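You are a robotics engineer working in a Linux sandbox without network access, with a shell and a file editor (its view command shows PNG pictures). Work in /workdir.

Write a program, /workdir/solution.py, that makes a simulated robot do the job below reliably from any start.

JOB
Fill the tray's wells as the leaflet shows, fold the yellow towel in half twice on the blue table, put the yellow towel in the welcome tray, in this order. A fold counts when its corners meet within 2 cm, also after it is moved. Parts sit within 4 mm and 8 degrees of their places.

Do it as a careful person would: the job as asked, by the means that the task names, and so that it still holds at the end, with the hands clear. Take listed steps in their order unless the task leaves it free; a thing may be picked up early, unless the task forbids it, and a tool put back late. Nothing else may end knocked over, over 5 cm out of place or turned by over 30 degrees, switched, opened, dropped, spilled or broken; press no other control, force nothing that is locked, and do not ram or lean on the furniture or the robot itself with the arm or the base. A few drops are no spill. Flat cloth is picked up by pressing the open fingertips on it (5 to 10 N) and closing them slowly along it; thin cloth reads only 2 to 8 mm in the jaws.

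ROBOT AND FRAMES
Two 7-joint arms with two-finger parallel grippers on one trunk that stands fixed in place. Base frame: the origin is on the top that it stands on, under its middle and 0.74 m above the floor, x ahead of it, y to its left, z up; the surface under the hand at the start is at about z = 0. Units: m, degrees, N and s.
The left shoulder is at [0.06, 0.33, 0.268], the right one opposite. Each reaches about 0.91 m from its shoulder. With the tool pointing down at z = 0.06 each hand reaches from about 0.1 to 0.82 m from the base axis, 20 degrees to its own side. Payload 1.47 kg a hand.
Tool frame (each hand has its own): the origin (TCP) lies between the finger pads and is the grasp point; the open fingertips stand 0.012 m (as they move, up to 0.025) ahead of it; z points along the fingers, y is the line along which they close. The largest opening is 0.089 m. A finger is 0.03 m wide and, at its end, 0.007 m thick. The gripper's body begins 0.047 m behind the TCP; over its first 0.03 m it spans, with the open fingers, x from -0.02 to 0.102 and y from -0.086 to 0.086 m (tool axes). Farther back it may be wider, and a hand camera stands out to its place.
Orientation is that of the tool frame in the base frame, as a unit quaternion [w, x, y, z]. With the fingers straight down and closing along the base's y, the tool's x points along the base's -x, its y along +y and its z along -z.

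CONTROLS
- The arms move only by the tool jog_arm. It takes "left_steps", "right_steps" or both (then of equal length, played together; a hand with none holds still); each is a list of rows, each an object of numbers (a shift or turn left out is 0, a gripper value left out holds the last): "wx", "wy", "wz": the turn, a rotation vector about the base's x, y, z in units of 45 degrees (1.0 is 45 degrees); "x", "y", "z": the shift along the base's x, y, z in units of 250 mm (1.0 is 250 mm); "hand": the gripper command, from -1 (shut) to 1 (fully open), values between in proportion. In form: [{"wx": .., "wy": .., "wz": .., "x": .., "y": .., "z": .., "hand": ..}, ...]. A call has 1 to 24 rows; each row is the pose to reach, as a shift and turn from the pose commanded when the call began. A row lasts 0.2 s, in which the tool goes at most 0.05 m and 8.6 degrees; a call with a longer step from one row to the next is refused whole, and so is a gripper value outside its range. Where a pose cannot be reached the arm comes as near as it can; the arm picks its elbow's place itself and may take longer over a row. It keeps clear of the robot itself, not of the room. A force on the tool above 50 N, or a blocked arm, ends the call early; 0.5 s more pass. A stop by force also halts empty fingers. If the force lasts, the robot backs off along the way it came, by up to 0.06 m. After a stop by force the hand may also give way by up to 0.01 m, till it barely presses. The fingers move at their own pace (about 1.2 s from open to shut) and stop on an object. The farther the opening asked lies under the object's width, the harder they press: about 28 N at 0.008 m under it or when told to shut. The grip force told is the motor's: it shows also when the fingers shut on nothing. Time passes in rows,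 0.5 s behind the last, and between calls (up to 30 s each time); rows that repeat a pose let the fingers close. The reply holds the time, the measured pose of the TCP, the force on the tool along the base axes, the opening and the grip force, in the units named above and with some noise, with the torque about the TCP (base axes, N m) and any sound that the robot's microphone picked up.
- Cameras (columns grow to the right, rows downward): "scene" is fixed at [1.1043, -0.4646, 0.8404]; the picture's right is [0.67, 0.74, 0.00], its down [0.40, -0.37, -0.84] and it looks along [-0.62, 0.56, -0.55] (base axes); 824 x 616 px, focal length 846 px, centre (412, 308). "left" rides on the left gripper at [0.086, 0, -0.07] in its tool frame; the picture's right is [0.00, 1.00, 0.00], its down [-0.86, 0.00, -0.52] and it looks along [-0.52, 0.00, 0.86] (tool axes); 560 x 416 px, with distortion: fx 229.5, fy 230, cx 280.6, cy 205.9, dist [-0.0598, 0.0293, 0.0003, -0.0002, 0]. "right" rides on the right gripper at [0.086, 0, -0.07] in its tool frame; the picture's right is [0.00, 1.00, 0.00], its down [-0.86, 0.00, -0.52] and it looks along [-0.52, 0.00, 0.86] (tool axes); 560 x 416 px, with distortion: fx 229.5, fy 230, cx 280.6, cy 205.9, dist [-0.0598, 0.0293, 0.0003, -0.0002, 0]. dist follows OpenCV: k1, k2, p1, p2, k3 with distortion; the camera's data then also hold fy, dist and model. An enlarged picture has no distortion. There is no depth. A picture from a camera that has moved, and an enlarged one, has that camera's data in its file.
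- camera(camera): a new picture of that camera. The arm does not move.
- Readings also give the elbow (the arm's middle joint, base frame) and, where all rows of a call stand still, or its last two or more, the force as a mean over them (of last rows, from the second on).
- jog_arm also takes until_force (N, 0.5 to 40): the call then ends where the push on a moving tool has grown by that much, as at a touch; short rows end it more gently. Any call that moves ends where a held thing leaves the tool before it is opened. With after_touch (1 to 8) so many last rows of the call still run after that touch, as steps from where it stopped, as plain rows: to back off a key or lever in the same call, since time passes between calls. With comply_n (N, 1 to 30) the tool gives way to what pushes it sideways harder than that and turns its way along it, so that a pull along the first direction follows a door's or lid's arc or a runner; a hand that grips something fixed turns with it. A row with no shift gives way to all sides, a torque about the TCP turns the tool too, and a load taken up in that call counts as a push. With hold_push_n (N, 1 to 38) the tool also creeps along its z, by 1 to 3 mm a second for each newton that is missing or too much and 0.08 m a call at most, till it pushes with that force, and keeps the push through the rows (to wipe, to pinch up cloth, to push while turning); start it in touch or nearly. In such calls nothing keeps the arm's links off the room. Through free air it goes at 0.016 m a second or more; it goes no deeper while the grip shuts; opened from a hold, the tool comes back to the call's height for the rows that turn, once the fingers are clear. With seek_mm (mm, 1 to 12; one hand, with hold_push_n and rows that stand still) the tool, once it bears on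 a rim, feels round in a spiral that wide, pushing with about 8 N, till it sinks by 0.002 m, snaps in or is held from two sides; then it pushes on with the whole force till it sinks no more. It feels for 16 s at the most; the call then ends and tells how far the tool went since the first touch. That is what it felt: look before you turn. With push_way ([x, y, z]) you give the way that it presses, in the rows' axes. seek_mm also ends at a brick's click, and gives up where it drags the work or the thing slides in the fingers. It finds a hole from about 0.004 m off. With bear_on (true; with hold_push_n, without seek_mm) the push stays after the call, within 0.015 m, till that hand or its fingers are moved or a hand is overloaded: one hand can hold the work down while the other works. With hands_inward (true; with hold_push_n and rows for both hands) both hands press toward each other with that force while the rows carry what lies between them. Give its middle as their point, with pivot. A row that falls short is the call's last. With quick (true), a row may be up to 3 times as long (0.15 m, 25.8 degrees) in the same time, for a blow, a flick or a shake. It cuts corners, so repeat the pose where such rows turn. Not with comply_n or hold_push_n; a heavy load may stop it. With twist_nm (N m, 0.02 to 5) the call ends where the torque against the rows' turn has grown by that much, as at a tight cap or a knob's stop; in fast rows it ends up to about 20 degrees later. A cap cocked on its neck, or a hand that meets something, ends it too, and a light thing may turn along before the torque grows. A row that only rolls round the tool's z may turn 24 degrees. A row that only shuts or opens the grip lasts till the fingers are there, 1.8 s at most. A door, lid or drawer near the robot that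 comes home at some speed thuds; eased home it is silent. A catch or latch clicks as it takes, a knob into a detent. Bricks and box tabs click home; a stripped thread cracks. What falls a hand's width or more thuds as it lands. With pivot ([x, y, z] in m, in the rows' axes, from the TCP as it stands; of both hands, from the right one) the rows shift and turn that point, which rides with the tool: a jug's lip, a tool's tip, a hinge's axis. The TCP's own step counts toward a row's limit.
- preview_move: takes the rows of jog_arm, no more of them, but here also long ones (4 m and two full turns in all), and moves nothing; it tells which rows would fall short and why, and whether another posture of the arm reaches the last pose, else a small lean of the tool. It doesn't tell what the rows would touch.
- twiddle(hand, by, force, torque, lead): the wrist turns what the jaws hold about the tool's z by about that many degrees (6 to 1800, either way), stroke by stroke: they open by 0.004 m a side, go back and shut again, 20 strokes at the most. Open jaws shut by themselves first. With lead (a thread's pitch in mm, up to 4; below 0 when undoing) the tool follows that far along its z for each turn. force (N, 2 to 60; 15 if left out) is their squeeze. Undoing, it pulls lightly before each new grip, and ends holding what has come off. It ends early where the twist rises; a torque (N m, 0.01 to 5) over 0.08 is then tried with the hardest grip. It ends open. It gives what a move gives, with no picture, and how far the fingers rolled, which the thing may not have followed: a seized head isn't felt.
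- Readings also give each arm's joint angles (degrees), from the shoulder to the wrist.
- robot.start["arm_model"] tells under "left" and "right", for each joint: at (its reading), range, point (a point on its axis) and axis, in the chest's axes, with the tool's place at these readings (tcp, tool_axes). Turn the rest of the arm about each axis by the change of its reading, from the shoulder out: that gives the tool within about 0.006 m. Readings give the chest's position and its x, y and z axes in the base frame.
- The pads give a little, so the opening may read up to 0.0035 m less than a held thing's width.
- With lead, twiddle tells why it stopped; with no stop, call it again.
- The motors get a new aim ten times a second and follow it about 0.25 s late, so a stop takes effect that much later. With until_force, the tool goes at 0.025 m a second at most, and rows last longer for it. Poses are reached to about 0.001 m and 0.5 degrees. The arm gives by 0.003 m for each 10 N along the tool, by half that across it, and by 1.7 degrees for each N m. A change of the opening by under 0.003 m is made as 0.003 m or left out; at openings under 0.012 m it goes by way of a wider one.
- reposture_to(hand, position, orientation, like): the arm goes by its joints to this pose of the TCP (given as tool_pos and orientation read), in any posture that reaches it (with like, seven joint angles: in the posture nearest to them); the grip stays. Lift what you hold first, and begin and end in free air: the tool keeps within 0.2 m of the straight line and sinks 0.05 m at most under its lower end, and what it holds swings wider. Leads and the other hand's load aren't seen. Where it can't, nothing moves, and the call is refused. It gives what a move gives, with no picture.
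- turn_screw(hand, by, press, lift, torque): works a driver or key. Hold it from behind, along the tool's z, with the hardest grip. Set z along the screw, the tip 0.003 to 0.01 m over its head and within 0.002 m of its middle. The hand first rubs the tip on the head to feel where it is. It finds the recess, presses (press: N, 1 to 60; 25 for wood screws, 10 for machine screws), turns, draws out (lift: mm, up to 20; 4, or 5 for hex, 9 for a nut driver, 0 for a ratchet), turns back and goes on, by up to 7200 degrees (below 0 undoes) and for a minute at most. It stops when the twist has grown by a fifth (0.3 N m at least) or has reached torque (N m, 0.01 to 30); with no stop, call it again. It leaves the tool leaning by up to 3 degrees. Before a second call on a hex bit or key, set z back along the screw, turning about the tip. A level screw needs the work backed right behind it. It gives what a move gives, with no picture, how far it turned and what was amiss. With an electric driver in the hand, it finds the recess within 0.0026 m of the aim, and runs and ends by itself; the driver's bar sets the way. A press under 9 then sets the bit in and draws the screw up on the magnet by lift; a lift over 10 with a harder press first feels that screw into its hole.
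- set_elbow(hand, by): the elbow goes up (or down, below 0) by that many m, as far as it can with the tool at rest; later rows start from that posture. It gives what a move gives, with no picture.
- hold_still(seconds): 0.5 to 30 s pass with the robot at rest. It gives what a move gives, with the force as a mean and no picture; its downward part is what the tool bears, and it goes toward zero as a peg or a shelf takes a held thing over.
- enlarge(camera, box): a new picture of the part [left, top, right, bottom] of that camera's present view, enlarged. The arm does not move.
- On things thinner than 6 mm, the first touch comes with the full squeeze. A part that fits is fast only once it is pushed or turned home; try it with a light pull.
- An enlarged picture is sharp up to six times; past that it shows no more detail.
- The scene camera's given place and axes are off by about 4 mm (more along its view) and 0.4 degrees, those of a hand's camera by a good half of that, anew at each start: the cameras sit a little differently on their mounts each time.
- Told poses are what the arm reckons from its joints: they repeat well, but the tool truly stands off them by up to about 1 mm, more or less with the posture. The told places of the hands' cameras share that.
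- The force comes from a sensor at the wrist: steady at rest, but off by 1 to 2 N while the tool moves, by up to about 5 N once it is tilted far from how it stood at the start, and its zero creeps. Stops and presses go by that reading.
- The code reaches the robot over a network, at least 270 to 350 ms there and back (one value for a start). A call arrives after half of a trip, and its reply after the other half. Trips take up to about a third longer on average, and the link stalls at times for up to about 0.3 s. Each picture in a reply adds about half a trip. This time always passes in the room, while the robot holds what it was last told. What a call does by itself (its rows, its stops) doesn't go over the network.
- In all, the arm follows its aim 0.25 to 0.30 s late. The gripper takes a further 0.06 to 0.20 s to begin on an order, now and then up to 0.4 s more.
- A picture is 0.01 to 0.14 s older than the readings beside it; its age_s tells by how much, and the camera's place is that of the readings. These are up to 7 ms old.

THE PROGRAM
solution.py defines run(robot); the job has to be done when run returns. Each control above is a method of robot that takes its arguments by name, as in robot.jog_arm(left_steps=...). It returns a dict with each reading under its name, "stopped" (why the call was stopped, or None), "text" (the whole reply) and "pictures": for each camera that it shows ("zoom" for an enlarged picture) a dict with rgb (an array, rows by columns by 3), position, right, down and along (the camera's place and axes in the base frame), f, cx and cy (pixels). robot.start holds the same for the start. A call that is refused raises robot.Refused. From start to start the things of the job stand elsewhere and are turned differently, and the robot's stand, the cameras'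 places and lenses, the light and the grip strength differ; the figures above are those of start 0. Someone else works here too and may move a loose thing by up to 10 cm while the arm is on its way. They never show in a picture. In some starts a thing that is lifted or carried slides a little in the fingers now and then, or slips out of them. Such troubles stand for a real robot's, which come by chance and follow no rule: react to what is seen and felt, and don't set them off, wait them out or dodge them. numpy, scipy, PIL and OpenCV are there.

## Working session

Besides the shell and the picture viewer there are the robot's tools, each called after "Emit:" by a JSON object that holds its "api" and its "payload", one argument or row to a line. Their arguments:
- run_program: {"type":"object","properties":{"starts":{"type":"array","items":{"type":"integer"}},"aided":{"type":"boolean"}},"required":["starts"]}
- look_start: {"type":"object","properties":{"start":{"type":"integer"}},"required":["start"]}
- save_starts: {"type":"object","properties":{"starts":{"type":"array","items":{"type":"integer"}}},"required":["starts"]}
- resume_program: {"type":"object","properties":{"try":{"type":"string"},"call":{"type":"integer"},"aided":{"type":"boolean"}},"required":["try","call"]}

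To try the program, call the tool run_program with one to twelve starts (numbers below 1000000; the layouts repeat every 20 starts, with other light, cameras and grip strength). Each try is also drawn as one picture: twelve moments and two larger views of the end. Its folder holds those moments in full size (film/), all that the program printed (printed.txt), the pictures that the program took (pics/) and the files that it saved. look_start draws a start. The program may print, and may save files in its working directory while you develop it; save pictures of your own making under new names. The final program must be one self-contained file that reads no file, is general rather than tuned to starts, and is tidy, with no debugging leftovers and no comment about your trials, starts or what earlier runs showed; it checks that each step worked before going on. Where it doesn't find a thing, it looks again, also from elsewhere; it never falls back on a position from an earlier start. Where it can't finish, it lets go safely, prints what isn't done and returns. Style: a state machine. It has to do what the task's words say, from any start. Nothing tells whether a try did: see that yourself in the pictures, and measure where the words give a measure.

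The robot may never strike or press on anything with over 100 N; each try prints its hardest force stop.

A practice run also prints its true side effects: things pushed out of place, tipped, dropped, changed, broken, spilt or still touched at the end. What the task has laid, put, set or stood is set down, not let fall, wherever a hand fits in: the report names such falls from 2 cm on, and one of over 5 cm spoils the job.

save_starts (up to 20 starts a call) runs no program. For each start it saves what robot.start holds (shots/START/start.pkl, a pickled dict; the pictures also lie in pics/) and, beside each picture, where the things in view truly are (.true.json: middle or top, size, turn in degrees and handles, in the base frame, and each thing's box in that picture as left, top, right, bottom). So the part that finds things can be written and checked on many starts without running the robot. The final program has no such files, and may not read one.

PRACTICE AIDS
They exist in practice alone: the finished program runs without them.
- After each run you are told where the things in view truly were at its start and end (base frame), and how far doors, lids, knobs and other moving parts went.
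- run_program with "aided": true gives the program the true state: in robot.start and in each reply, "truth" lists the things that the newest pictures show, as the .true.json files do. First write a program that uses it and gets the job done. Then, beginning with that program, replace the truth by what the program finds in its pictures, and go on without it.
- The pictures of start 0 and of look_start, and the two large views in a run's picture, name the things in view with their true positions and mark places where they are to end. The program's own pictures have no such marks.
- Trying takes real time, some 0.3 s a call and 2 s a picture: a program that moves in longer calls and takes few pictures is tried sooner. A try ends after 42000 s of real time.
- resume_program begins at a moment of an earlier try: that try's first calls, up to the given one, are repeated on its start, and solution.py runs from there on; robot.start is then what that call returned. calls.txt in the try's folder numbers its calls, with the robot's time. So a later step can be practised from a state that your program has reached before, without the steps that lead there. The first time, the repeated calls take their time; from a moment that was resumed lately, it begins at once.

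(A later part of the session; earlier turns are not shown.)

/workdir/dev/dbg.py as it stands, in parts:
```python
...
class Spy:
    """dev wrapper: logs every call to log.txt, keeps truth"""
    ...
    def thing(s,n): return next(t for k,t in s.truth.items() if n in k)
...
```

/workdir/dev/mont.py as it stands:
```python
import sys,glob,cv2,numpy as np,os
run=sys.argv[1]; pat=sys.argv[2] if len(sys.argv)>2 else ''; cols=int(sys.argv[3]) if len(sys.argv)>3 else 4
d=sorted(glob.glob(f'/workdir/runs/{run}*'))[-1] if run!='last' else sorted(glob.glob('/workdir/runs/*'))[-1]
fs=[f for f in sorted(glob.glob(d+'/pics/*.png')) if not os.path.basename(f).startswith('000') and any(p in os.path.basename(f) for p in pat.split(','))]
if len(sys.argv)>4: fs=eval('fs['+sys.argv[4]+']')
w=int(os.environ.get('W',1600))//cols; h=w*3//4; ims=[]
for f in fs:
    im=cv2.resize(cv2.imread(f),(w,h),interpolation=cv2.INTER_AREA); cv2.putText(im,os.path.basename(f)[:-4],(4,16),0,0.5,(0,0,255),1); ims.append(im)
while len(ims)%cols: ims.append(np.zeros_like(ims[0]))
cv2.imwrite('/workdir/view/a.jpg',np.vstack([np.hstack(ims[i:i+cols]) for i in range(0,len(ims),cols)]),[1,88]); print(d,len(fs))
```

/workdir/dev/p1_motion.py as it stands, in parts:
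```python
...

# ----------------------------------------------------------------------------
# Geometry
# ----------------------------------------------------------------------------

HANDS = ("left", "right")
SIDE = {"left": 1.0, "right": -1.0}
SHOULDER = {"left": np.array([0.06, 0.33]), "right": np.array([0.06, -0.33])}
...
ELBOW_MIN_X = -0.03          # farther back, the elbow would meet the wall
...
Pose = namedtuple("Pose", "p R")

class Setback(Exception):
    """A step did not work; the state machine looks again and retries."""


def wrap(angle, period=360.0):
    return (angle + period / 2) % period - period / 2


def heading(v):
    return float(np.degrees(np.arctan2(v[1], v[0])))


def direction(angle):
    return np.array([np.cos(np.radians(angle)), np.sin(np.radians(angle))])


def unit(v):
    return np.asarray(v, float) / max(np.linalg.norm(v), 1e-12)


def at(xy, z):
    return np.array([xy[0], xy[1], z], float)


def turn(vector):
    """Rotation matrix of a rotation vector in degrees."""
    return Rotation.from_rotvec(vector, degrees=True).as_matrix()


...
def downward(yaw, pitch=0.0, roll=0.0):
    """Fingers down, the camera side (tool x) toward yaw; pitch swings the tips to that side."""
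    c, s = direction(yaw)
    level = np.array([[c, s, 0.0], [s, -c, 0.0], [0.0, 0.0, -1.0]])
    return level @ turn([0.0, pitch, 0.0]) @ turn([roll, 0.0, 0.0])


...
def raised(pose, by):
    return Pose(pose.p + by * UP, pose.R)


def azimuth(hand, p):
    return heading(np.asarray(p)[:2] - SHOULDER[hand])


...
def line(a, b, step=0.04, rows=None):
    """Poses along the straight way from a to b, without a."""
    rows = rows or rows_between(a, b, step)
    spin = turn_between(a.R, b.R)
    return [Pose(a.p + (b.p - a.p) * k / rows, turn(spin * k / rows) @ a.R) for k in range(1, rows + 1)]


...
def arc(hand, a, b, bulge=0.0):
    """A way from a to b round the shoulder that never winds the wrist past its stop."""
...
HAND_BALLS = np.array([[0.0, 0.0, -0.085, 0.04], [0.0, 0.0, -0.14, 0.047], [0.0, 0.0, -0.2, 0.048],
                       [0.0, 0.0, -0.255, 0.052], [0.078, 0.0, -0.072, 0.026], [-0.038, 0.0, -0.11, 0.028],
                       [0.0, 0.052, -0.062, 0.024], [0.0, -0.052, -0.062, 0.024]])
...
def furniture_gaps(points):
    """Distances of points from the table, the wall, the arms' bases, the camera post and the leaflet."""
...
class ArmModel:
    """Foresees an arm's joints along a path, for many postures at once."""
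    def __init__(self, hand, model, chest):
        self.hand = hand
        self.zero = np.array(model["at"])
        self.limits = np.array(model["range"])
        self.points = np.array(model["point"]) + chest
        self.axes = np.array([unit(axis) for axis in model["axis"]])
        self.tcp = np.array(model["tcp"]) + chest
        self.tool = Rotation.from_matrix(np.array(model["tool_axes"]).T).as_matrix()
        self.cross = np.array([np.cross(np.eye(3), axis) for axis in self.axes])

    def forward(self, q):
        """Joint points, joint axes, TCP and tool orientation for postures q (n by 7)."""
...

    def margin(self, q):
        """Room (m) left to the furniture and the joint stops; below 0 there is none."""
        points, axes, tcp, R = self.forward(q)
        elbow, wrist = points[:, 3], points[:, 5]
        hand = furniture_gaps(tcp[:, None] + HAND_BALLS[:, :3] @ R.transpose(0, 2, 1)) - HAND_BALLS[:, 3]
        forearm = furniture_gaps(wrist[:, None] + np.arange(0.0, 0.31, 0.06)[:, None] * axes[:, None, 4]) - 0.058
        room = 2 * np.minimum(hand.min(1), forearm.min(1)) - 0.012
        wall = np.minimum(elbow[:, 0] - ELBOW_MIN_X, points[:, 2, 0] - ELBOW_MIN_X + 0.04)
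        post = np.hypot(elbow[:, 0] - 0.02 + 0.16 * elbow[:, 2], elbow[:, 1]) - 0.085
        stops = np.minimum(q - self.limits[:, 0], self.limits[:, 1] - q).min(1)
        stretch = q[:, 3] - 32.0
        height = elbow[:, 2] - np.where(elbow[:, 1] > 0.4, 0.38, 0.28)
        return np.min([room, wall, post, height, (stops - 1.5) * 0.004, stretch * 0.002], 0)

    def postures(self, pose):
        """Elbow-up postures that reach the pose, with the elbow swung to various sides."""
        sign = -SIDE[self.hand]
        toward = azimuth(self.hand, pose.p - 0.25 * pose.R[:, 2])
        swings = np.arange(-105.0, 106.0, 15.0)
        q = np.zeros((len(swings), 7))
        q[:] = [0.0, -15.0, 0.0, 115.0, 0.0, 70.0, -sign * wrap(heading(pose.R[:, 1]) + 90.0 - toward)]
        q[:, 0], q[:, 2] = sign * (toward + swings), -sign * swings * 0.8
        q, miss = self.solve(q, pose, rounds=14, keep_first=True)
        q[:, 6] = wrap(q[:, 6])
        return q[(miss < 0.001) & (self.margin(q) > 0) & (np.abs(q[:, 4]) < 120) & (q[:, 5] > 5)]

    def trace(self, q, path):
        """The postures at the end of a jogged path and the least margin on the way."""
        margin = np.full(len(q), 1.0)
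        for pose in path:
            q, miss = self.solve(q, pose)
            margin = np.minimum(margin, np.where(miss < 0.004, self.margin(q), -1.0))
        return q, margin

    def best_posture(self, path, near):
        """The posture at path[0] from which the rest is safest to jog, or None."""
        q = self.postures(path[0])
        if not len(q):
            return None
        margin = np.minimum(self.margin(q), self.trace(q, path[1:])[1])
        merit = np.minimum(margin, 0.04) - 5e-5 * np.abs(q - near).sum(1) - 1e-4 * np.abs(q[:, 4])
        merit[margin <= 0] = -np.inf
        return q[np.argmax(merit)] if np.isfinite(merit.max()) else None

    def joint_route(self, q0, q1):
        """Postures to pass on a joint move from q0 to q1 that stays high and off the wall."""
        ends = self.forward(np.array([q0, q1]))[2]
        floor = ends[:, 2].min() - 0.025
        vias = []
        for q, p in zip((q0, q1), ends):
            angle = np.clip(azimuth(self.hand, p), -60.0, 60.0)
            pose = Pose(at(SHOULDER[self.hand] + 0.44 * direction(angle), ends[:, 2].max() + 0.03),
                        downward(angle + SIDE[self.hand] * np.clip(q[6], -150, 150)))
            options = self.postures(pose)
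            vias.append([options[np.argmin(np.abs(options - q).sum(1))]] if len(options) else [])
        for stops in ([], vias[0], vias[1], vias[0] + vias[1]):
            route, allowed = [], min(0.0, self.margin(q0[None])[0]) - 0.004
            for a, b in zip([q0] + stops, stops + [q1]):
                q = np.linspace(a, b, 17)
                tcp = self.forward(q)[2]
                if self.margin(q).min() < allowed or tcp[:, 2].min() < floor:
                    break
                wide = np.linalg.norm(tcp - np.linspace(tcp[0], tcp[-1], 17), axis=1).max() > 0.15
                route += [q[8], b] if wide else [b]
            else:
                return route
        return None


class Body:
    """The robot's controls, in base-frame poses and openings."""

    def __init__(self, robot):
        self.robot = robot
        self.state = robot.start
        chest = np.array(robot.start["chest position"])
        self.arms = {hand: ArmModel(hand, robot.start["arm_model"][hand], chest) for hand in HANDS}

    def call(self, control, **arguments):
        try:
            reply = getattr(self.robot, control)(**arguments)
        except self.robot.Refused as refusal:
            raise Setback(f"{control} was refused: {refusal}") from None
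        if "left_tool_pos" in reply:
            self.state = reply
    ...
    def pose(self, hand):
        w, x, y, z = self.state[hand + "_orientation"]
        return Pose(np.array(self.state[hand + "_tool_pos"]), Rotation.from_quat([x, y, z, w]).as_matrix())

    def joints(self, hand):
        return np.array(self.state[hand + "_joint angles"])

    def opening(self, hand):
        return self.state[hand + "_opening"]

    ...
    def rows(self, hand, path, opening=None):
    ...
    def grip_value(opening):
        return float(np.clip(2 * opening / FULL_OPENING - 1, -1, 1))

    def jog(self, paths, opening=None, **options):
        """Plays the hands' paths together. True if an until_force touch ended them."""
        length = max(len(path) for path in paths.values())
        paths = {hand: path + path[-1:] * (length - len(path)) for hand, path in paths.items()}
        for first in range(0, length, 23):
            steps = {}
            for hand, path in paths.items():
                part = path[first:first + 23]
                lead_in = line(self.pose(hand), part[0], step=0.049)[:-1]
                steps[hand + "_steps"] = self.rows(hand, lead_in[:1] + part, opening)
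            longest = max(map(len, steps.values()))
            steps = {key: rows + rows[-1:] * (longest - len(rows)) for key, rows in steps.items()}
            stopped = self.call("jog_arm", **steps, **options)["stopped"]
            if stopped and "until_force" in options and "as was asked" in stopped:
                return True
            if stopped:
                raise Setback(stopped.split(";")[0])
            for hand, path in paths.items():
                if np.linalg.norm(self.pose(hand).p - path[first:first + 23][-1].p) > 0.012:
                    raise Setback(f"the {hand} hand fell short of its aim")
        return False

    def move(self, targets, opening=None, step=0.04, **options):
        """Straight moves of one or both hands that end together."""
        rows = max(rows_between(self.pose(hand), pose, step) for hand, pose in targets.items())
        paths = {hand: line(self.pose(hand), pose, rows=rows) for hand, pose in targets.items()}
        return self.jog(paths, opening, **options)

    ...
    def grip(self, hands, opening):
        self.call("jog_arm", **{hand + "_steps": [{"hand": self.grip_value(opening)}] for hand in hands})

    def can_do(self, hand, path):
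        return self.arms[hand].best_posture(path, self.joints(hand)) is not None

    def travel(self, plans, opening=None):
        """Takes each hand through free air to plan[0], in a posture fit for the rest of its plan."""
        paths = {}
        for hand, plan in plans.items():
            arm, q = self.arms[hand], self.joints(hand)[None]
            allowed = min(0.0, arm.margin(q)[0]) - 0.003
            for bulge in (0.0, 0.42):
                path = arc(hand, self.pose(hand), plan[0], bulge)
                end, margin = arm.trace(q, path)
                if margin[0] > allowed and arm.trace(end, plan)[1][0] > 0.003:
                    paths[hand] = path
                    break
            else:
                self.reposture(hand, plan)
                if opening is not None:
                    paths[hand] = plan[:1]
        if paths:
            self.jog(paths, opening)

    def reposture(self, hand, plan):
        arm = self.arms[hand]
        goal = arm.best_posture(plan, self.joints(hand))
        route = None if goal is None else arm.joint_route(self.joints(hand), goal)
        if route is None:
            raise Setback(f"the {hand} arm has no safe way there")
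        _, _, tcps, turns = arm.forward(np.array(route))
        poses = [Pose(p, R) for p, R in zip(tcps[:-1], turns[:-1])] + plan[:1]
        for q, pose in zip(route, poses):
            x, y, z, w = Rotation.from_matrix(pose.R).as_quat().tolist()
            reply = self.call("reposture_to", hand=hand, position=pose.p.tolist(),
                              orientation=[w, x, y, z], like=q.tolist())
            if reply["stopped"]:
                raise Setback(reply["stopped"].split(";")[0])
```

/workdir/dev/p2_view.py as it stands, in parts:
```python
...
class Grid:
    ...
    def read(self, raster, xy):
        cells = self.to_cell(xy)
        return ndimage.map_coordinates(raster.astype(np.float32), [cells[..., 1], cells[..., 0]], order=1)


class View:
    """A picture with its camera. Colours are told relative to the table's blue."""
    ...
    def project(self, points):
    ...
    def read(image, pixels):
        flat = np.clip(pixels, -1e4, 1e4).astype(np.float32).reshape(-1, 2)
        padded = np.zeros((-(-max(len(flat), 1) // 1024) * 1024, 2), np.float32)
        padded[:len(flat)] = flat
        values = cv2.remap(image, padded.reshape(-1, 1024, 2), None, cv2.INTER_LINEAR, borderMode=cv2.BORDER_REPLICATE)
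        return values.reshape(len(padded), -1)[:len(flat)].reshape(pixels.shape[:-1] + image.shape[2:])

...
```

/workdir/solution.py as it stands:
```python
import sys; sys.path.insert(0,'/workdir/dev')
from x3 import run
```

View /workdir/view/a.jpg

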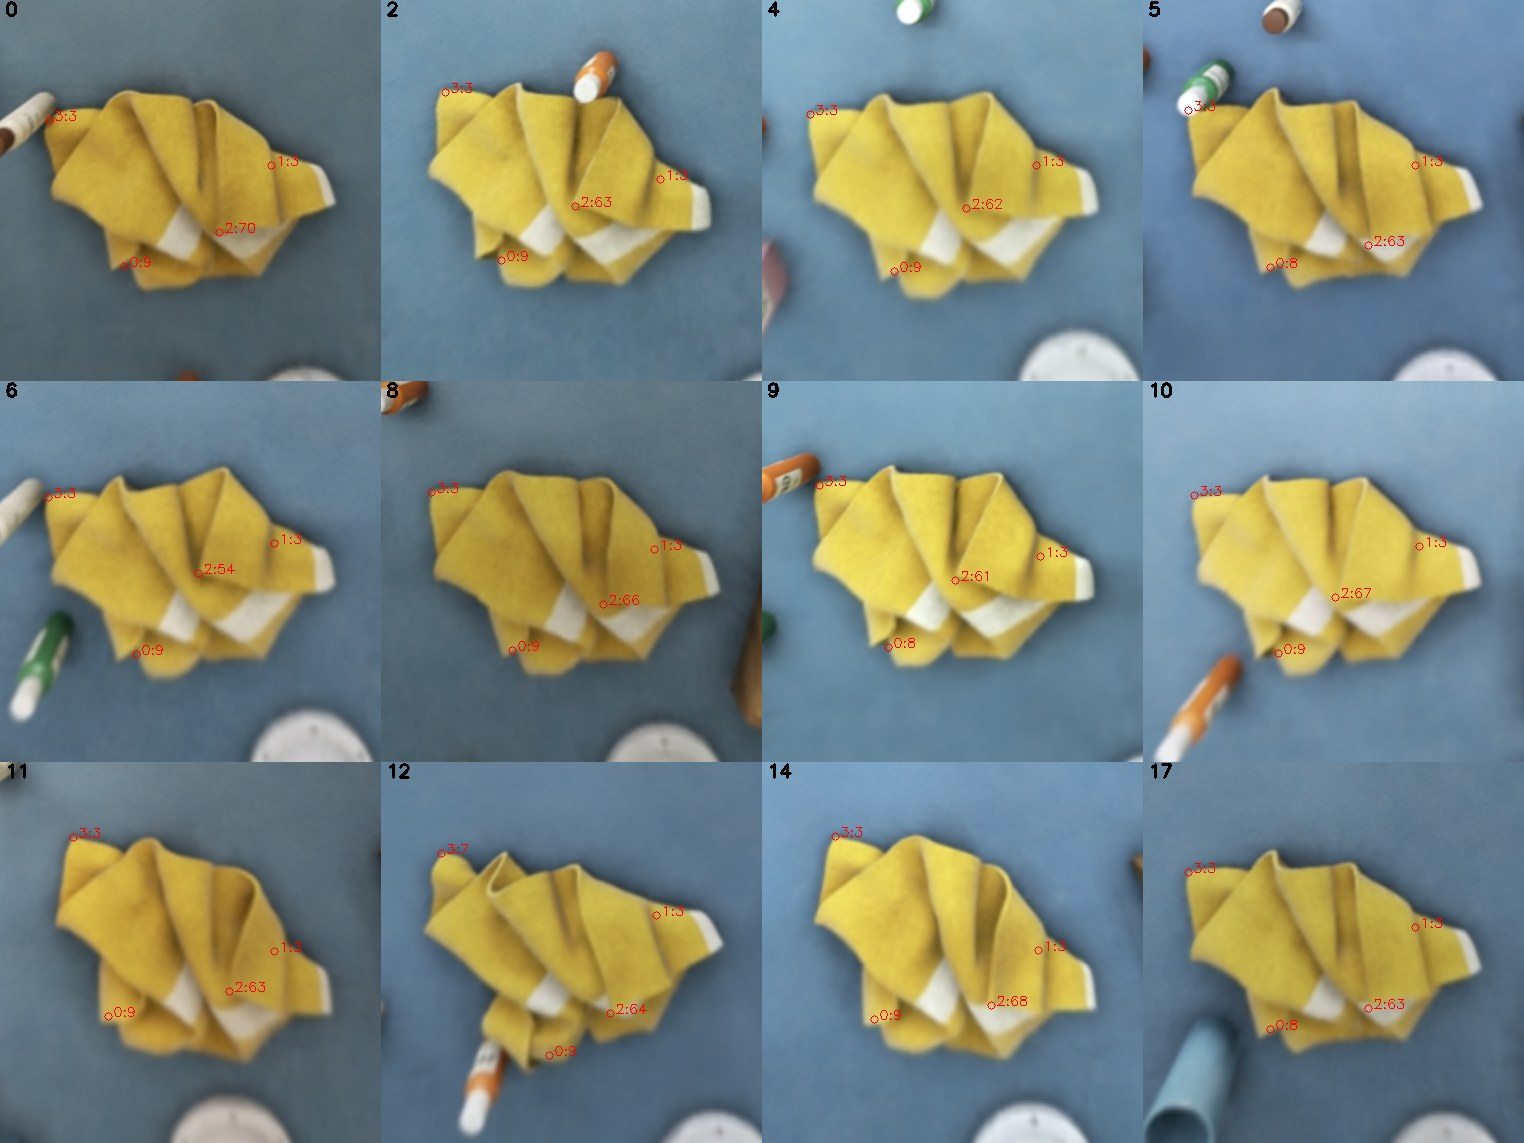

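```bash
cd /workdir; cat > dev/x4.py <<'E'
from p2_view import *
from dbg import Spy
from x1 import both
def zoom(s,p,half=0.07):
    v=View(s.scene); c=v.project(p); h=half*v.focal[0]/np.linalg.norm(p-v.position)
    box=[int(c[0]-h*4/3),int(c[1]-h),int(c[0]+h*4/3),int(c[1]+h)]
    box=[max(box[0],0),max(box[1],0),min(box[2],824),min(box[3],616)]
    r=s.enlarge(camera='scene',box=box)
    try: return (np.array(s.thing('towel')['own_corners'])*1000).round().astype(int).tolist()
    except Exception: return None
def setup(robot):
    s=Spy(robot); b=Body(s); s.scene=s.camera(camera='scene')['pictures']['scene']; return s,b
def corners(s): return np.array(s.thing('towel')['own_corners'])
def pin(b,T,g=0.045,push=6,rows=4,z0=0.04,hover=0.08,low=0.018):
    """T: hand -> (xy,R)"""
    b.travel({h:[Pose(at(xy,hover),R)]+line(Pose(at(xy,hover),R),Pose(at(xy,0.03),R)) for h,(xy,R) in T.items()},g)
    b.move({h:Pose(at(xy,z0),R) for h,(xy,R) in T.items()})
    for h,(xy,R) in T.items(): b.move({h:Pose(at(xy,low),R)},step=0.005,until_force=push)
    z={h:b.pose(h).p[2] for h in T}
    b.call('jog_arm',**{h+'_steps':[dict(hand=b.grip_value(g*(1-k/rows))) for k in range(1,rows+1)]+[dict(hand=-1)] for h in T})
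    return z
def run(robot):
    s,b=setup(robot); h='right'
    for name,inside,g,ang in (('a',0.025,0.045,0),('b',0.008,0.045,0),('c',0.025,0.045,90),('d',0.012,0.06,45)):
        C=corners(s); c=C[0,:2]; bis=heading(unit(C[1,:2]-c)+unit(C[3,:2]-c))
        yaw=wrap(bis+ang+90-20,180)+20
        xy=c+inside*direction(bis)
        print(name,'before',(C[0]*1000).round(),round(bis),round(yaw))
        z=pin(b,{h:(xy,downward(yaw))},g=g); p=b.pose(h)
        print(' pinched',z,b.opening(h),zoom(s,at(xy,0.02))[0])
        b.move({h:raised(p,0.05)}); print(' lifted',b.opening(h),b.pose(h).p,zoom(s,at(xy,0.04))[0])
        b.move({h:raised(p,0.003)}); b.grip([h],0.035); b.move({h:raised(p,0.06)})
        print(' released',zoom(s,at(xy,0.02))[0])
E
echo "import sys; sys.path.insert(0,'/workdir/dev')
from x4 import run" > solution.py; cat solution.py
```

```text
import sys; sys.path.insert(0,'/workdir/dev')
from x4 import run
```

Emit:
{"api": "resume_program", "payload": {
  "try": "runs/009_start1",
  "call": 83,
  "aided": true
}}

```text
start 1: the program crashed; ended at 295 s after 21 calls; force stops 0; side effects: none; picture: runs/013_start1/film.png
truly, at the start (base frame, m): oak welcome tray middle [0.244, 0.678, 0.017], turned 78.0 degrees; blue tooth tumbler middle [0.172, 0.04, 0.043], turned -26.0 degrees; little shampoo bottle middle [0.265, 0.028, 0.039], turned 55.0 degrees; little gel bottle middle [0.367, -0.09, 0.043], turned -115.0 degrees; little lotion bottle middle [0.479, 0.158, 0.046], turned -24.0 degrees; wrapped rose soap middle [0.322, 0.038, 0.031], turned 79.0 degrees; yellow towel middle [0.284, 0.238, 0.022], its own corners [[0.196, 0.189, 0.009], [0.313, 0.321, 0.003], [0.296, 0.258, 0.064], [0.343, 0.087, 0.003]], 25%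 lying open; blue table top [0.17, 0.3, 0.0], turned 90.0 degrees; welcome tray top [0.251, 0.715, 0.006], turned 78.0 degrees
truly, at the end (base frame, m): oak welcome tray middle [0.244, 0.683, 0.017], turned 78.0 degrees; blue tooth tumbler middle [0.109, 0.605, 0.049], turned -12.0 degrees; little shampoo bottle middle [0.174, 0.591, 0.045], turned 47.0 degrees; little gel bottle middle [0.227, 0.581, 0.049], turned -94.0 degrees; little lotion bottle middle [0.277, 0.57, 0.052], turned -16.0 degrees; wrapped rose soap middle [0.35, 0.556, 0.041], turned 79.0 degrees; yellow towel middle [0.241, 0.016, 0.011], its own corners [[0.412, -0.146, 0.003], [0.274, 0.223, 0.005], [0.15, 0.111, 0.027], [0.201, -0.248, 0.025]], 51% lying open; blue table top [0.17, 0.3, 0.0], turned 90.0 degrees; welcome tray top [0.252, 0.72, 0.006], turned 78.0 degrees
a before [ 386. -138.    3.] 155 65
 pinched {'right': np.float64(0.0274)} 0.0039 [366, -129, 2]
 lifted 0.0036 [ 0.3632 -0.1276  0.0769] [366, -129, 44]
 released [399, -140, 3]
b before [ 399. -140.    3.] 157 67
 pinched {'right': np.float64(0.0277)} 0.0021 [393, -138, 2]
Traceback (most recent call last):
  File "/workdir/dev/x4.py", line 31, in run
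    b.move({h:raised(p,0.05)}); print(' lifted',b.opening(h),b.pose(h).p,zoom(s,at(xy,0.04))[0])
    ~~~~~~^^^^^^^^^^^^^^^^^^^^
  File "/workdir/dev/p1_motion.py", line 344, in move
    return self.jog(paths, opening, **options)
           ~~~~~~~~^^^^^^^^^^^^^^^^^^^^^^^^^^^
  File "/workdir/dev/p1_motion.py", line 334, in jog
    raise Setback(stopped.split(";")[0])
p1_motion.Setback: stopped in row 2 (right hand): the held thing left the tool
```

```bash
cd /workdir; python3 dev/mont.py last zoom 4
```

```text
/workdir/runs/013_start1 4
```

View /workdir/view/a.jpg

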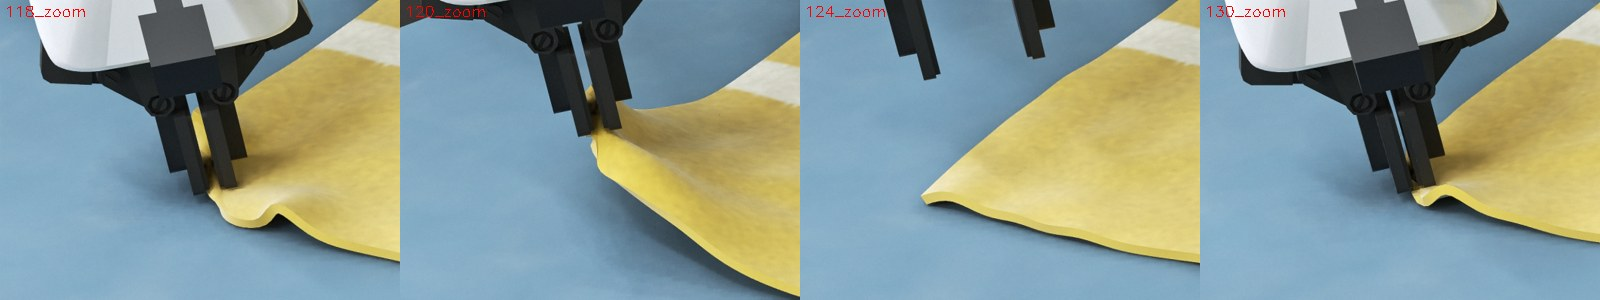

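```bash
cd /workdir; cat runs/006_start1/printed.txt | cut -c1-200; cat runs/008_start1/printed.txt | cut -c1-200; cat > dev/x5.py <<'E'
from x4 import *
def st(s,m,cam='scene'):
    s.camera(camera=cam); t=s.thing('towel'); print(f"[{s.last['t']:.0f}/{time.time()-s.t0:.0f}]",m,(corners(s)*1000).round().astype(int).tolist(),'open',t['lies_open'],'o',s.last['left_opening'],s.last['right_opening'],'call',s.n,flush=True); return corners(s)
import time
def run(robot):
    s,b=setup(robot); C=corners(s); mid=np.array(s.thing('towel')['centre'][:2])
    c3=C[3,:2]+0.025*direction(130); c0=C[0,:2]+np.array([0.022,-0.005])
    pin(b,{'right':(c3,downward(40))})
    b.move({'right':Pose(at(c3+[0.04,-0.06],0.07),downward(0))})
    C=st(s,'3 pulled'); c0=C[0,:2]+np.array([0.022,-0.005])
    pin(b,{'left':(c0,downward(-100))},z0=0.05)
    st(s,'0 pinched')
    b.move({h:raised(b.pose(h),0.15) for h in HANDS})
    T={'left':Pose(np.array([0.40,0.12,0.45]),downward(-30)),'right':Pose(np.array([0.40,-0.12,0.45]),downward(30))}
    b.move(T); st(s,'up')
    T={'left':Pose(np.array([0.58,0.12,0.43]),downward(-30)),'right':Pose(np.array([0.58,-0.12,0.43]),downward(30))}
    b.move(T); st(s,'out')
    T={'left':Pose(np.array([0.58,0.17,0.43]),downward(-30)),'right':Pose(np.array([0.58,-0.17,0.43]),downward(30))}
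    print(b.move(T,until_force=2),b.pose('left').p,b.pose('right').p); st(s,'taut')
E
sed -i 's/x4/x5/' solution.py
```

```text
[211s/3s] begin | l [0.3331, 0.5594, 0.198] o=0.064 F=[-0.4, -0.4, -0.5] | r [0.2994, -0.6002, 0.2999] o=0.0889 F=[0.2, -0.1, 0.4]
     corners [[0.196, 0.189, 0.009], [0.313, 0.321, 0.003], [0.296, 0.258, 0.064], [0.343, 0.087, 0.003]] open 0.25 top 0.064 {}
   stopped: stopped in row 4 (right hand): the force on the tool changed by as much as was asked; the 
[225s/44s] touch | r [0.3382, 0.1077, 0.0314] o=0.0455 F=[0.1, 0.2, 2.2]
[231s/92s] pinched | r [0.3387, 0.1076, 0.0313] o=0.0044 F=[0.7, 0.0, 6.2]
[233s/111s] lifted | l [0.4209, 0.5502, 0.2999] o=0.064 F=[-0.1, -0.3, -0.5] | r [0.3366, 0.1054, 0.0764] o=0.0039 F=[0.1, 0.2, 0.2]
     corners [[0.194, 0.191, 0.009], [0.315, 0.319, 0.004], [0.307, 0.246, 0.058], [0.339, 0.105, 0.047]] open 0.27 top 0.062 {}
[236s/131s] mid | l [0.4209, 0.5502, 0.3] o=0.064 F=[-0.3, -0.3, -0.6] | r [0.3602, 0.0505, 0.3] o=0.0039 F=[0.0, 0.2, 0.0]
     corners [[0.379, -0.028, 0.026], [0.317, 0.281, 0.003], [0.362, 0.194, 0.017], [0.363, 0.05, 0.27]] open 0.26 top 0.285 {}
   !! right hand out of reach, approached as far as the arm can: row 8 (row 8: the arm is stretched; short by 0.037 m and 0.0 degrees)
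[240s/164s] high | l [0.4209, 0.5502, 0.2999] o=0.064 F=[-0.1, -0.2, -0.6] | r [0.3773, 0.0053, 0.5443] o=0.0039 F=[0.3, 0.3, -0.5]
     corners [[0.411, -0.021, 0.261], [0.315, -0.1, 0.003], [0.408, 0.09, 0.085], [0.38, 0.005, 0.514]] open 0.14 top 0.529 {}
[0.182, -0.2048, 0.5091]
   !! right hand out of reach, approached as far as the arm can: row 1 (row 1: the arm is stretched; short by 0.03 m and 0.0 degrees)
[247s/45s] laid | l [0.4207, 0.5502, 0.2999] o=0.064 F=[-0.3, -0.3, -0.6] | r [0.3393, -0.2501, 0.149] o=0.0039 F=[0.2, 0.1, 0.2]
     corners [[0.408, -0.172, 0.003], [0.314, -0.1, 0.003], [0.408, 0.025, 0.003], [0.342, -0.251, 0.119]] open 0.31 top 0.135 {}
   stopped: stopped in row 3 (left hand): the force on the tool changed by as much as was asked; the c
[256s/133s] touch | l [0.3155, -0.1243, 0.0362] o=0.0455 F=[-0.4, 0.4, 3.9]
[262s/201s] pinched | l [0.3162, -0.1253, 0.0376] o=0.0036 F=[0.2, 0.1, 7.2]
   !! stopped in row 12 (left hand): the held thing left the tool; the commanded pose is now the measured one
   stopped: stopped in row 12 (left hand): the held thing left the tool; the commanded pose is now the
[266s/246s] up | l [0.3277, 0.1947, 0.3035] o=0.0 F=[0.0, -0.1, -0.2] | r [0.3306, -0.2227, 0.3162] o=0.0039 F=[0.3, 0.2, 0.0]
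     corners [[0.29, -0.261, 0.047], [0.354, 0.087, 0.006], [0.401, 0.007, 0.003], [0.332, -0.223, 0.286]] open 0.25 top 0.301 {}
[271s/293s] stretched | l [0.3298, 0.2897, 0.3298] o=0.0 F=[-0.5, -0.4, -0.4] | r [0.3301, -0.2896, 0.3301] o=0.0039 F=[-0.1, 0.3, -0.3]
     corners [[0.292, -0.342, 0.059], [0.346, 0.061, 0.006], [0.399, -0.017, 0.003], [0.332, -0.291, 0.3]] open 0.26 top 0.315 {}
[277s/355s] laid | l [0.2189, 0.2849, 0.0499] o=0.0 F=[-0.3, 0.0, -0.3] | r [0.2193, -0.2848, 0.0494] o=0.0039 F=[0.4, 0.5, 0.4]
     corners [[0.432, -0.355, 0.003], [0.323, 0.051, 0.006], [0.397, -0.009, 0.015], [0.208, -0.286, 0.022]] open 0.36 top 0.049 {}
[0.0189, 0.3339, 0.5631] [0.022, -0.3459, 0.5629]
```

Emit:
{"api": "resume_program", "payload": {
  "try": "runs/005_start1",
  "call": 64,
  "aided": true
}}

```text
start 1: the program crashed; ended at 230 s after 10 calls; force stops 0; side effects: none; picture: runs/014_start1/film.png
truly, at the start (base frame, m): oak welcome tray middle [0.244, 0.678, 0.017], turned 78.0 degrees; blue tooth tumbler middle [0.172, 0.04, 0.043], turned -26.0 degrees; little shampoo bottle middle [0.265, 0.028, 0.039], turned 55.0 degrees; little gel bottle middle [0.367, -0.09, 0.043], turned -115.0 degrees; little lotion bottle middle [0.479, 0.158, 0.046], turned -24.0 degrees; wrapped rose soap middle [0.322, 0.038, 0.031], turned 79.0 degrees; yellow towel middle [0.284, 0.238, 0.022], its own corners [[0.196, 0.189, 0.009], [0.313, 0.321, 0.003], [0.296, 0.258, 0.064], [0.343, 0.087, 0.003]], 25% lying open; blue table top [0.17, 0.3, 0.0], turned 90.0 degrees; welcome tray top [0.251, 0.715, 0.006], turned 78.0 degrees
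truly, at the end (base frame, m): oak welcome tray middle [0.244, 0.683, 0.017], turned 78.0 degrees; blue tooth tumbler middle [0.109, 0.605, 0.049], turned -12.0 degrees; little shampoo bottle middle [0.174, 0.591, 0.045], turned 47.0 degrees; little gel bottle middle [0.227, 0.581, 0.049], turned -94.0 degrees; little lotion bottle middle [0.277, 0.57, 0.052], turned -16.0 degrees; wrapped rose soap middle [0.35, 0.556, 0.041], turned 79.0 degrees; yellow towel middle [0.29, 0.23, 0.021], its own corners [[0.197, 0.192, 0.011], [0.315, 0.319, 0.004], [0.307, 0.246, 0.057], [0.369, 0.072, 0.003]], 28% lying open; blue table top [0.17, 0.3, 0.0], turned 90.0 degrees; welcome tray top [0.252, 0.72, 0.006], turned 78.0 degrees; welcome tray leaflet middle [-0.064, 0.686, 0.133], turned 90.0 degrees
[229/99] 3 pulled [[197, 192, 11], [315, 319, 4], [307, 246, 57], [369, 72, 3]] open 0.28 o 0.064 0.0 call 9
Traceback (most recent call last):
  File "/workdir/dev/x5.py", line 11, in run
    pin(b,{'left':(c0,downward(-100))},z0=0.05)
    ~~~^^^^^^^^^^^^^^^^^^^^^^^^^^^^^^^^^^^^^^^^
  File "/workdir/dev/x4.py", line 16, in pin
    b.travel({h:[Pose(at(xy,hover),R)]+line(Pose(at(xy,hover),R),Pose(at(xy,0.03),R)) for h,(xy,R) in T.items()},g)
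    ~~~~~~~~^^^^^^^^^^^^^^^^^^^^^^^^^^^^^^^^^^^^^^^^^^^^^^^^^^^^^^^^^^^^^^^^^^^^^^^^^^^^^^^^^^^^^^^^^^^^^^^^^^^^^^^
  File "/workdir/dev/p1_motion.py", line 369, in travel
    self.reposture(hand, plan)
    ~~~~~~~~~~~~~~^^^^^^^^^^^^
  File "/workdir/dev/p1_motion.py", line 385, in reposture
    reply = self.call("reposture_to", hand=hand, position=pose.p.tolist(),
  File "/workdir/dev/p1_motion.py", line 287, in call
    raise Setback(f"{control} was refused: {refusal}") from None
p1_motion.Setback: reposture_to was refused: it found no way there; nothing moved
```

```bash
cd /workdir; python3 dev/mont.py last scene 3
```

```text
/workdir/runs/014_start1 3
```

View /workdir/view/a.jpg

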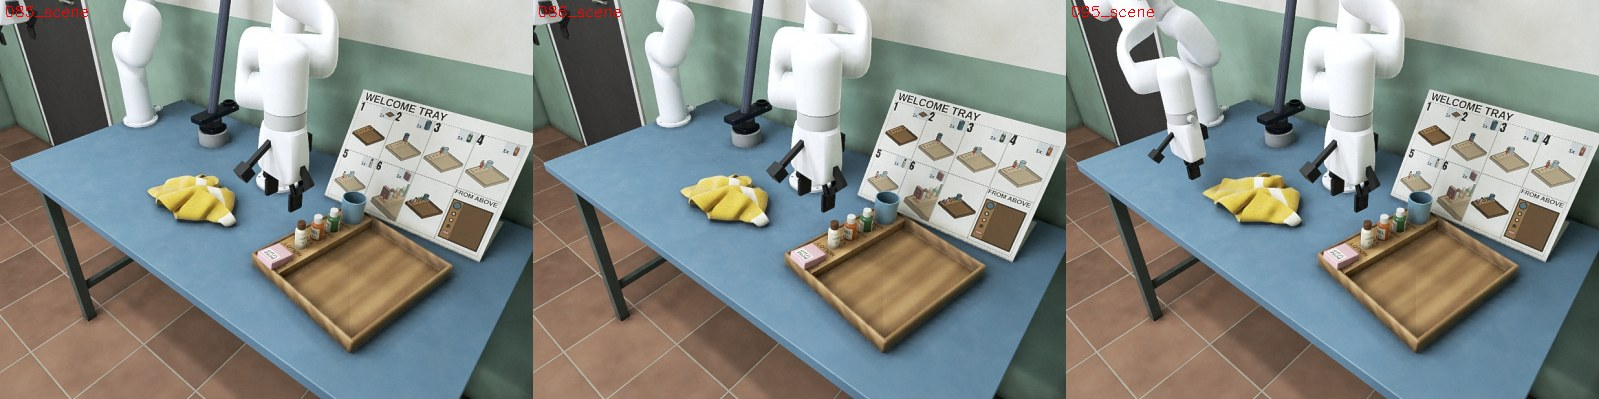

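```bash
cd /workdir; dev/lg; dev/lg 013 | head -20; dev/lg 009 | head -30
```

```text
2 t=215/11 reposture_to {'hand': 'right'}  |r [0.4997, -0.3356, 0.1547] o=0.0889 F=[-0.4, 0.0, 0.3] e=0.15 
3 t=218/18 reposture_to {'hand': 'right'}  |r [0.3279, 0.1054, 0.0792] o=0.0889 F=[0.1, 0.1, 0.5] e=0.27 
4 t=220/24 {right1}  |r [0.3262, 0.107, 0.0811] o=0.0452 F=[0.1, 0.1, 0.5] e=0.27 
5 t=221/30 {right2}  |r [0.3262, 0.1065, 0.0397] o=0.0452 F=[0.0, 0.5, 0.4] e=0.28 
6 t=223/43 {right5, 'until_force': 6}  |r [0.3273, 0.1069, 0.0306] o=0.0445 F=[0.7, -0.4, 3.5] e=0.28  STOP 5 right: 
7 t=227/78 {right5}  |r [0.3267, 0.1071, 0.0312] o=0.0 F=[-0.8, 0.8, 4.3] e=0.28 
8 t=229/96 {right6}  |r [0.367, 0.0447, 0.0675] o=0.0 F=[0.2, 0.0, 0.3] e=0.24 
10 reposture_to {'hand': 'left'} REFUSED it found no way there; nothing moved
2 t=255/8 reposture_to {'hand': 'right'}  |r [0.4841, -0.2167, 0.3308] o=0.0603 F=[0.3, 0.2, 0.1] e=0.07 
3 t=258/14 reposture_to {'hand': 'right'}  |r [0.4358, -0.3034, 0.3509] o=0.0603 F=[-0.1, 0.0, 0.1] e=0.02 
4 t=260/19 reposture_to {'hand': 'right'}  |r [0.3621, -0.1269, 0.0802] o=0.0603 F=[0.1, 0.2, 0.3] e=0.26 
5 t=262/23 {right1}  |r [0.3638, -0.1277, 0.0807] o=0.0452 F=[0.1, 0.1, 0.2] e=0.26 
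6 t=264/26 {right2}  |r [0.3644, -0.1277, 0.0396] o=0.0452 F=[-0.1, 0.2, 0.4] e=0.26 
7 t=265/33 {right5, 'until_force': 6}  |r [0.3636, -0.1272, 0.0274] o=0.0452 F=[0.3, -0.3, 3.2] e=0.27  STOP 5 right: 
8 t=273/99 {right5}  |r [0.3639, -0.1271, 0.0286] o=0.0039 F=[-0.8, 0.4, 5.5] e=0.27 
10 t=275/120 {right2}  |r [0.3632, -0.1276, 0.0769] o=0.0036 F=[0.1, 0.3, 0.1] e=0.26 
12 t=277/135 {right2}  |r [0.364, -0.127, 0.0315] o=0.0036 F=[0.2, 0.3, 1.3] e=0.27 
13 t=279/148 {right1}  |r [0.364, -0.1271, 0.0318] o=0.0348 F=[0.1, 0.2, 0.2] e=0.27 
14 t=280/156 {right2}  |r [0.364, -0.1269, 0.0883] o=0.0348 F=[0.1, 0.1, 0.2] e=0.26 
16 t=282/162 {right1}  |r [0.3917, -0.1374, 0.0799] o=0.0447 F=[0.1, 0.1, 0.4] e=0.26 
17 t=284/165 {right1}  |r [0.3913, -0.1364, 0.0394] o=0.0447 F=[0.2, -0.1, 0.1] e=0.26 
18 t=285/174 {right5, 'until_force': 6}  |r [0.392, -0.1362, 0.0277] o=0.0447 F=[0.7, 0.0, 2.9] e=0.26  STOP 5 right: 
19 t=293/237 {right5}  |r [0.3915, -0.1368, 0.0288] o=0.0021 F=[-0.2, 0.9, 4.9] e=0.26 
21 t=295/254 {right2}  |r [0.3914, -0.1372, 0.0762] o=0.0008 F=[0.2, 0.1, 0.2] e=0.26  STOP 2 right: the held thing left the tool; the commanded pose is now the measured one
2 t=214/14 reposture_to {'hand': 'left'}  |l [0.3025, 0.3624, 0.0801] o=0.064 F=[-0.2, -0.4, -0.4] e=-0.02 
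3 t=219/29 {right20, left20}  |l [0.3036, 0.3616, 0.0804] o=0.0452 F=[0.1, -0.2, -0.6] e=-0.02 |r [0.3378, 0.1067, 0.0793] o=0.0452 F=[0.0, -0.3, 0.4] e=0.17 
4 t=221/41 {right2, left2}  |l [0.3026, 0.3619, 0.04] o=0.0452 F=[-0.1, -1.1, 0.7] e=0.02 |r [0.3385, 0.107, 0.0408] o=0.0452 F=[0.4, 0.0, 0.5] e=0.18 
5 t=231/178 {'hold_push_n': 7, right8, left8}  |l [0.305, 0.362, 0.0356] o=0.0075 F=[0.6, -0.4, 6.9] e=0.03 |r [0.3388, 0.1099, 0.0303] o=0.0073 F=[-0.2, -0.2, 7.0] e=0.19 
8 t=234/218 {left5, right5}  |l [0.4178, 0.3005, 0.147] o=0.0073 F=[-0.2, -0.5, -0.7] e=0.03 |r [0.4189, 0.017, 0.146] o=0.0044 F=[0.2, 0.1, 0.2] e=0.15 
9 t=236/241 {left7, right7}  |l [0.4603, 0.1496, 0.3603] o=0.0073 F=[0.0, -0.4, -0.9] e=0.05 |r [0.4599, -0.1501, 0.3596] o=0.0044 F=[0.4, 0.0, -0.1] e=0.07 
11 t=241/289 {left4, right4, 'until_force': 3}  |l [0.4593, 0.2301, 0.3588] o=0.0075 F=[-0.4, -3.5, -0.5] e=0.04 |r [0.4604, -0.2309, 0.3602] o=0.0044 F=[0.1, 3.2, 0.0] e=0.05  STOP 3 left: 
13 t=245/332 {left14, right14}  |l [0.2201, 0.2264, 0.0471] o=0.0073 F=[-1.0, -1.4, 3.6] e=-0.04 |r [0.2193, -0.2263, 0.0446] o=0.0044 F=[0.2, 1.5, 0.0] e=0.02 
15 t=248/359 {left1, right1}  |l [0.2207, 0.2267, 0.0456] o=0.0603 F=[-0.3, 0.3, 1.4] e=-0.04 |r [0.2198, -0.2263, 0.0446] o=0.0603 F=[0.5, 0.2, 0.3] e=0.02 
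16 t=251/376 {left8, right8}  |l [0.3597, 0.25, 0.2998] o=0.0603 F=[-0.1, -0.3, -0.2] e=-0.06 |r [0.36, -0.2501, 0.3005] o=0.0603 F=[0.2, 0.1, 0.1] e=-0.05 
```

```bash
cd /workdir/dev; python3 - <<'E'
s=open('p1_motion.py').read()
a=s.index('    def margin(self, q):'); b=s.index('    def postures(self, pose):')
s=s[:a]+'''    def balls(self, q):
        """Centres and radii of balls that cover the hand, the forearm and the upper arm, and the elbow."""
        points, axes, tcp, R = self.forward(q)
        shoulder, elbow, wrist = points[:, None, 1], points[:, None, 3], points[:, None, 5]
        centres = [tcp[:, None] + HAND_BALLS[:, :3] @ R.transpose(0, 2, 1),
                   wrist + np.arange(0.0, 0.31, 0.06)[:, None] * axes[:, None, 4],
                   elbow + np.linspace(0.0, 0.8, 5)[:, None] * (shoulder - elbow),
                   shoulder + np.array([[-0.05], [0.05]]) * axes[:, None, 1]]
        return np.hstack(centres), np.concatenate([HAND_BALLS[:, 3], [0.058] * 6, [0.07] * 7]), points

    def margin(self, q):
        """Room (m) left to the furniture, the other arm and the joint stops; below 0 there is none."""
        centres, radii, points = self.balls(q)
        elbow, lower = points[:, 3], slice(0, len(HAND_BALLS) + 6)
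        room = 2 * (furniture_gaps(centres[:, lower]) - radii[lower]).min(1) - 0.012
        others, other_radii = self.neighbour
        apart = (np.linalg.norm(centres[:, :, None] - others, axis=3) - radii[:, None] - other_radii).min((1, 2))
        wall = np.minimum(elbow[:, 0] - ELBOW_MIN_X, points[:, 2, 0] - ELBOW_MIN_X + 0.04)
        post = np.hypot(elbow[:, 0] - 0.02 + 0.16 * elbow[:, 2], elbow[:, 1]) - 0.085
        stops = np.minimum(q - self.limits[:, 0], self.limits[:, 1] - q).min(1)
        stretch = q[:, 3] - 32.0
        height = elbow[:, 2] - np.where(elbow[:, 1] > 0.4, 0.38, 0.28)
        return np.min([room, apart - 0.005, wall, post, height, (stops - 1.5) * 0.004, stretch * 0.002], 0)

'''+s[b:]
s=s.replace('''        self.cross = np.array([np.cross(np.eye(3), axis) for axis in self.axes])
''','''        self.cross = np.array([np.cross(np.eye(3), axis) for axis in self.axes])
        self.neighbour = None    # the balls that cover the other arm
''')
a=s.index('    def best_posture('); b=s.index('    def joint_route(')
s=s[:a]+'''    def good_postures(self, path, near):
        """The postures at path[0] from which the rest can be jogged, the safest first."""
        q = self.postures(path[0])
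        if not len(q):
            return q
        margin = np.minimum(self.margin(q), self.trace(q, path[1:])[1])
        merit = np.minimum(margin, 0.04) - 5e-5 * np.abs(q - near).sum(1) - 1e-4 * np.abs(q[:, 4])
        return q[[k for k in np.argsort(-merit) if margin[k] > 0]]

'''+s[b:]
a=s.index('    def joint_route('); b=s.index('class Body:')
s=s[:a]+'''    def joint_route(self, q0, q1):
        """Postures to pass on a joint move from q0 to q1 that stays high and off the wall, or None."""
        q = np.linspace(q0, q1, 17)
        tcp = self.forward(q)[2]
        if self.margin(q).min() < min(0.0, self.margin(q0[None])[0]) - 0.004 or tcp[:, 2].min() < 0.19:
            return None
        wide = np.linalg.norm(tcp - np.linspace(tcp[0], tcp[-1], 17), axis=1).max() > 0.15
        return q[[8, 16]] if wide or tcp[:, 2].min() < tcp[[0, -1], 2].min() - 0.03 else q[[16]]


'''+s[b:]
s=s.replace('''class Setback(Exception):
    """A step did not work; the state machine looks again and retries."""
''','''class Setback(Exception):
    """A step did not work; the state machine looks again and retries."""


class OutOfReach(Setback):
    """An arm cannot make a move."""
''')
s=s.replace('''                    raise Setback(f"the {hand} hand fell short of its aim")''','''                    raise OutOfReach(f"the {hand} hand fell short of its aim")''')
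s=s.replace('''        self.arms = {hand: ArmModel(hand, robot.start["arm_model"][hand], chest) for hand in HANDS}
''','''        self.arms = {hand: ArmModel(hand, robot.start["arm_model"][hand], chest) for hand in HANDS}

    def arm(self, hand):
        """The hand's arm model, with the other arm where it is now."""
        centres, radii, _ = self.arms[OTHER[hand]].balls(self.joints(OTHER[hand])[None])
        self.arms[hand].neighbour = centres[0], radii
        return self.arms[hand]
''')
s=s.replace('''SIDE = {''','''OTHER = {"left": "right", "right": "left"}
SIDE = {''')
a=s.index('    def can_do(')
s=s[:a]+'''    def can_do(self, hand, path):
        """Whether the arm can come in to path[0] and jog the rest in one posture."""
        return len(self.arm(hand).good_postures(way_in(hand, path), self.joints(hand))) > 0

    def can_jog(self, hand, path, ask=True):
        """Whether the arm can jog this path from its present posture."""
        arm, q = self.arm(hand), self.joints(hand)[None]
        if arm.trace(q, path)[1][0] < min(0.0, arm.margin(q)[0] - 0.003):
            return False
        if not ask:
            return True
        some = [path[k] for k in np.unique(np.linspace(0, len(path) - 1, 24).round().astype(int))]
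        reply = self.call("preview_move", **{hand + "_steps": self.rows(hand, some)})
        return "would fall short" not in reply["text"]

    def route(self, hand, plan):
        """A path to plan[0] that leaves the arm fit for the rest of the plan; it may change its posture first."""
        for bulge in (0.0, 0.42):
            path = arc(hand, self.pose(hand), plan[0], bulge)
            if self.can_jog(hand, path + plan):
                return path
        way = way_in(hand, plan)
        goals = self.arm(hand).good_postures(way, self.joints(hand))
        for goal in goals[:3]:
            self.reposture(hand, goal)
            if self.can_jog(hand, way):
                return way[:len(way) - len(plan) + 1]
        raise OutOfReach(f"the {hand} arm has no safe way there")

    def travel(self, plans, opening=None):
        """Takes each hand through free air to plan[0], in a posture fit for the rest of its plan."""
        self.jog({hand: self.route(hand, plan) for hand, plan in plans.items()}, opening)

    def reposture(self, hand, goal):
        """Goes by the joints to this posture, from a free place."""
        here = self.pose(hand)
        free = staging(hand, here)
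        if np.linalg.norm(here.p - free.p) > 0.1 or here.p[2] < 0.2:
            outward = arc(hand, here, free)
            self.jog({hand: outward[:max([1] + [n for n in range(1, len(outward) + 1)
                                                if self.can_jog(hand, outward[:n], ask=False)])]})
        arm = self.arm(hand)
        route = arm.joint_route(self.joints(hand), goal)
        if route is None:
            return
        _, _, tcps, turns = arm.forward(route)
        for q, p, R in zip(route, tcps, turns):
            x, y, z, w = Rotation.from_matrix(R).as_quat().tolist()
            reply = self.call("reposture_to", hand=hand, position=p.tolist(), orientation=[w, x, y, z], like=q.tolist())
            if reply["stopped"]:
                raise Setback(reply["stopped"].split(";")[0])
'''
s=s.replace('''# ----------------------------------------------------------------------------
# Arms
''','''def staging(hand, pose):
    """A free pose on the way to or from this one, where the arm can change its posture."""
    angle = azimuth(hand, pose.p)
    free = SIDE[hand] * np.clip(SIDE[hand] * angle, -25.0, 45.0)
    return Pose(at(SHOULDER[hand] + 0.44 * direction(free), max(pose.p[2], 0.26)), turn([0.0, 0.0, free - angle]) @ pose.R)


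def way_in(hand, path):
    free = staging(hand, path[0])
    return [free] + arc(hand, free, path[0]) + path[1:]


# ----------------------------------------------------------------------------
# Arms
''',1).replace('''

def staging(hand''','''

def staging(hand''')
open('p1_motion.py','w').write(s)
E
grep -n "would fall short" -r /workdir/runs/012_start3/log.txt | head -3 | cut -c1-300; cat x3.py | head -40
```

```text
from p4_plan import *
import pickle,re
def run(robot):
    b=Body(robot); rng=np.random.default_rng(int(robot.start['left_tool_pos'][0]*1e4)); D=[]; shown=0
    for rnd in range(10):
        h=HANDS[rnd%2]; o=HANDS[1-rnd%2]; sd=SIDE[h]
        az=-sd*rng.uniform(25,65); po=Pose(at(SHOULDER[o]+rng.uniform(0.42,0.55)*direction(az),0.3),downward(az))
        try:
            b.travel({o:[po]})
            ph=Pose(np.array([rng.uniform(0.3,0.4),sd*rng.uniform(-0.1,0.1),0.17]),downward(-sd*40+rng.uniform(-150,150)))
            qs=b.arms[h].postures(ph); q=qs[rng.integers(len(qs))]
            route=b.arms[h].joint_route(b.joints(h),q)
            if route is None: b.travel({h:[ph]})
            else:
                _,_,T,Rs=b.arms[h].forward(np.array(route))
                for qq,p,R in zip(route,T,Rs):
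                    x,y,z,w=Rotation.from_matrix(R).as_quat().tolist(); b.call('reposture_to',hand=h,position=p.tolist(),orientation=[w,x,y,z],like=qq.tolist())
            b.grip([h],0.055)
        except Setback as e: print('setback',e); continue
        here=b.pose(h)
        for k in range(40):
            kind=k%4
            if kind==0: xy=SHOULDER[h]+rng.uniform(0.02,0.1)*direction(rng.uniform(-110,30)*sd)
            elif kind==1: xy=SHOULDER[o]+rng.uniform(0.02,0.14)*direction(rng.uniform(-10,100)*sd)
            else: xy=np.array([rng.uniform(-0.03,0.05),rng.uniform(-0.25,0.25)])
            yaw=heading(here.R[:,0])+rng.uniform(-70,70)
            goal=Pose(at(xy,rng.uniform(0.05,0.2)),downward(yaw,rng.choice([0,0,-20,20,-35,35])))
            mid=Pose(here.p+(goal.p-here.p)*0.4,goal.R); path=line(here,mid,rows=3)+line(mid,goal,rows=21)
            try: r=robot.preview_move(**{h+'_steps':b.rows(h,path)})
            except robot.Refused as e: print('ref',e); continue
            if shown<2: print(list(r.keys()),r['text'][:700]); shown+=1
            D.append((h,b.joints(h),b.joints(o),[(p.p,p.R) for p in path],r['text']))
        try: b.travel({h:[Pose(np.array([0.42,sd*0.5,0.3]),downward(sd*20))]})
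        except Setback as e: print('setback',e)
    pickle.dump(D,open('prev.pkl','wb'))grep: /workdir/runs/012_start3/log.txt: No such file or directory
```

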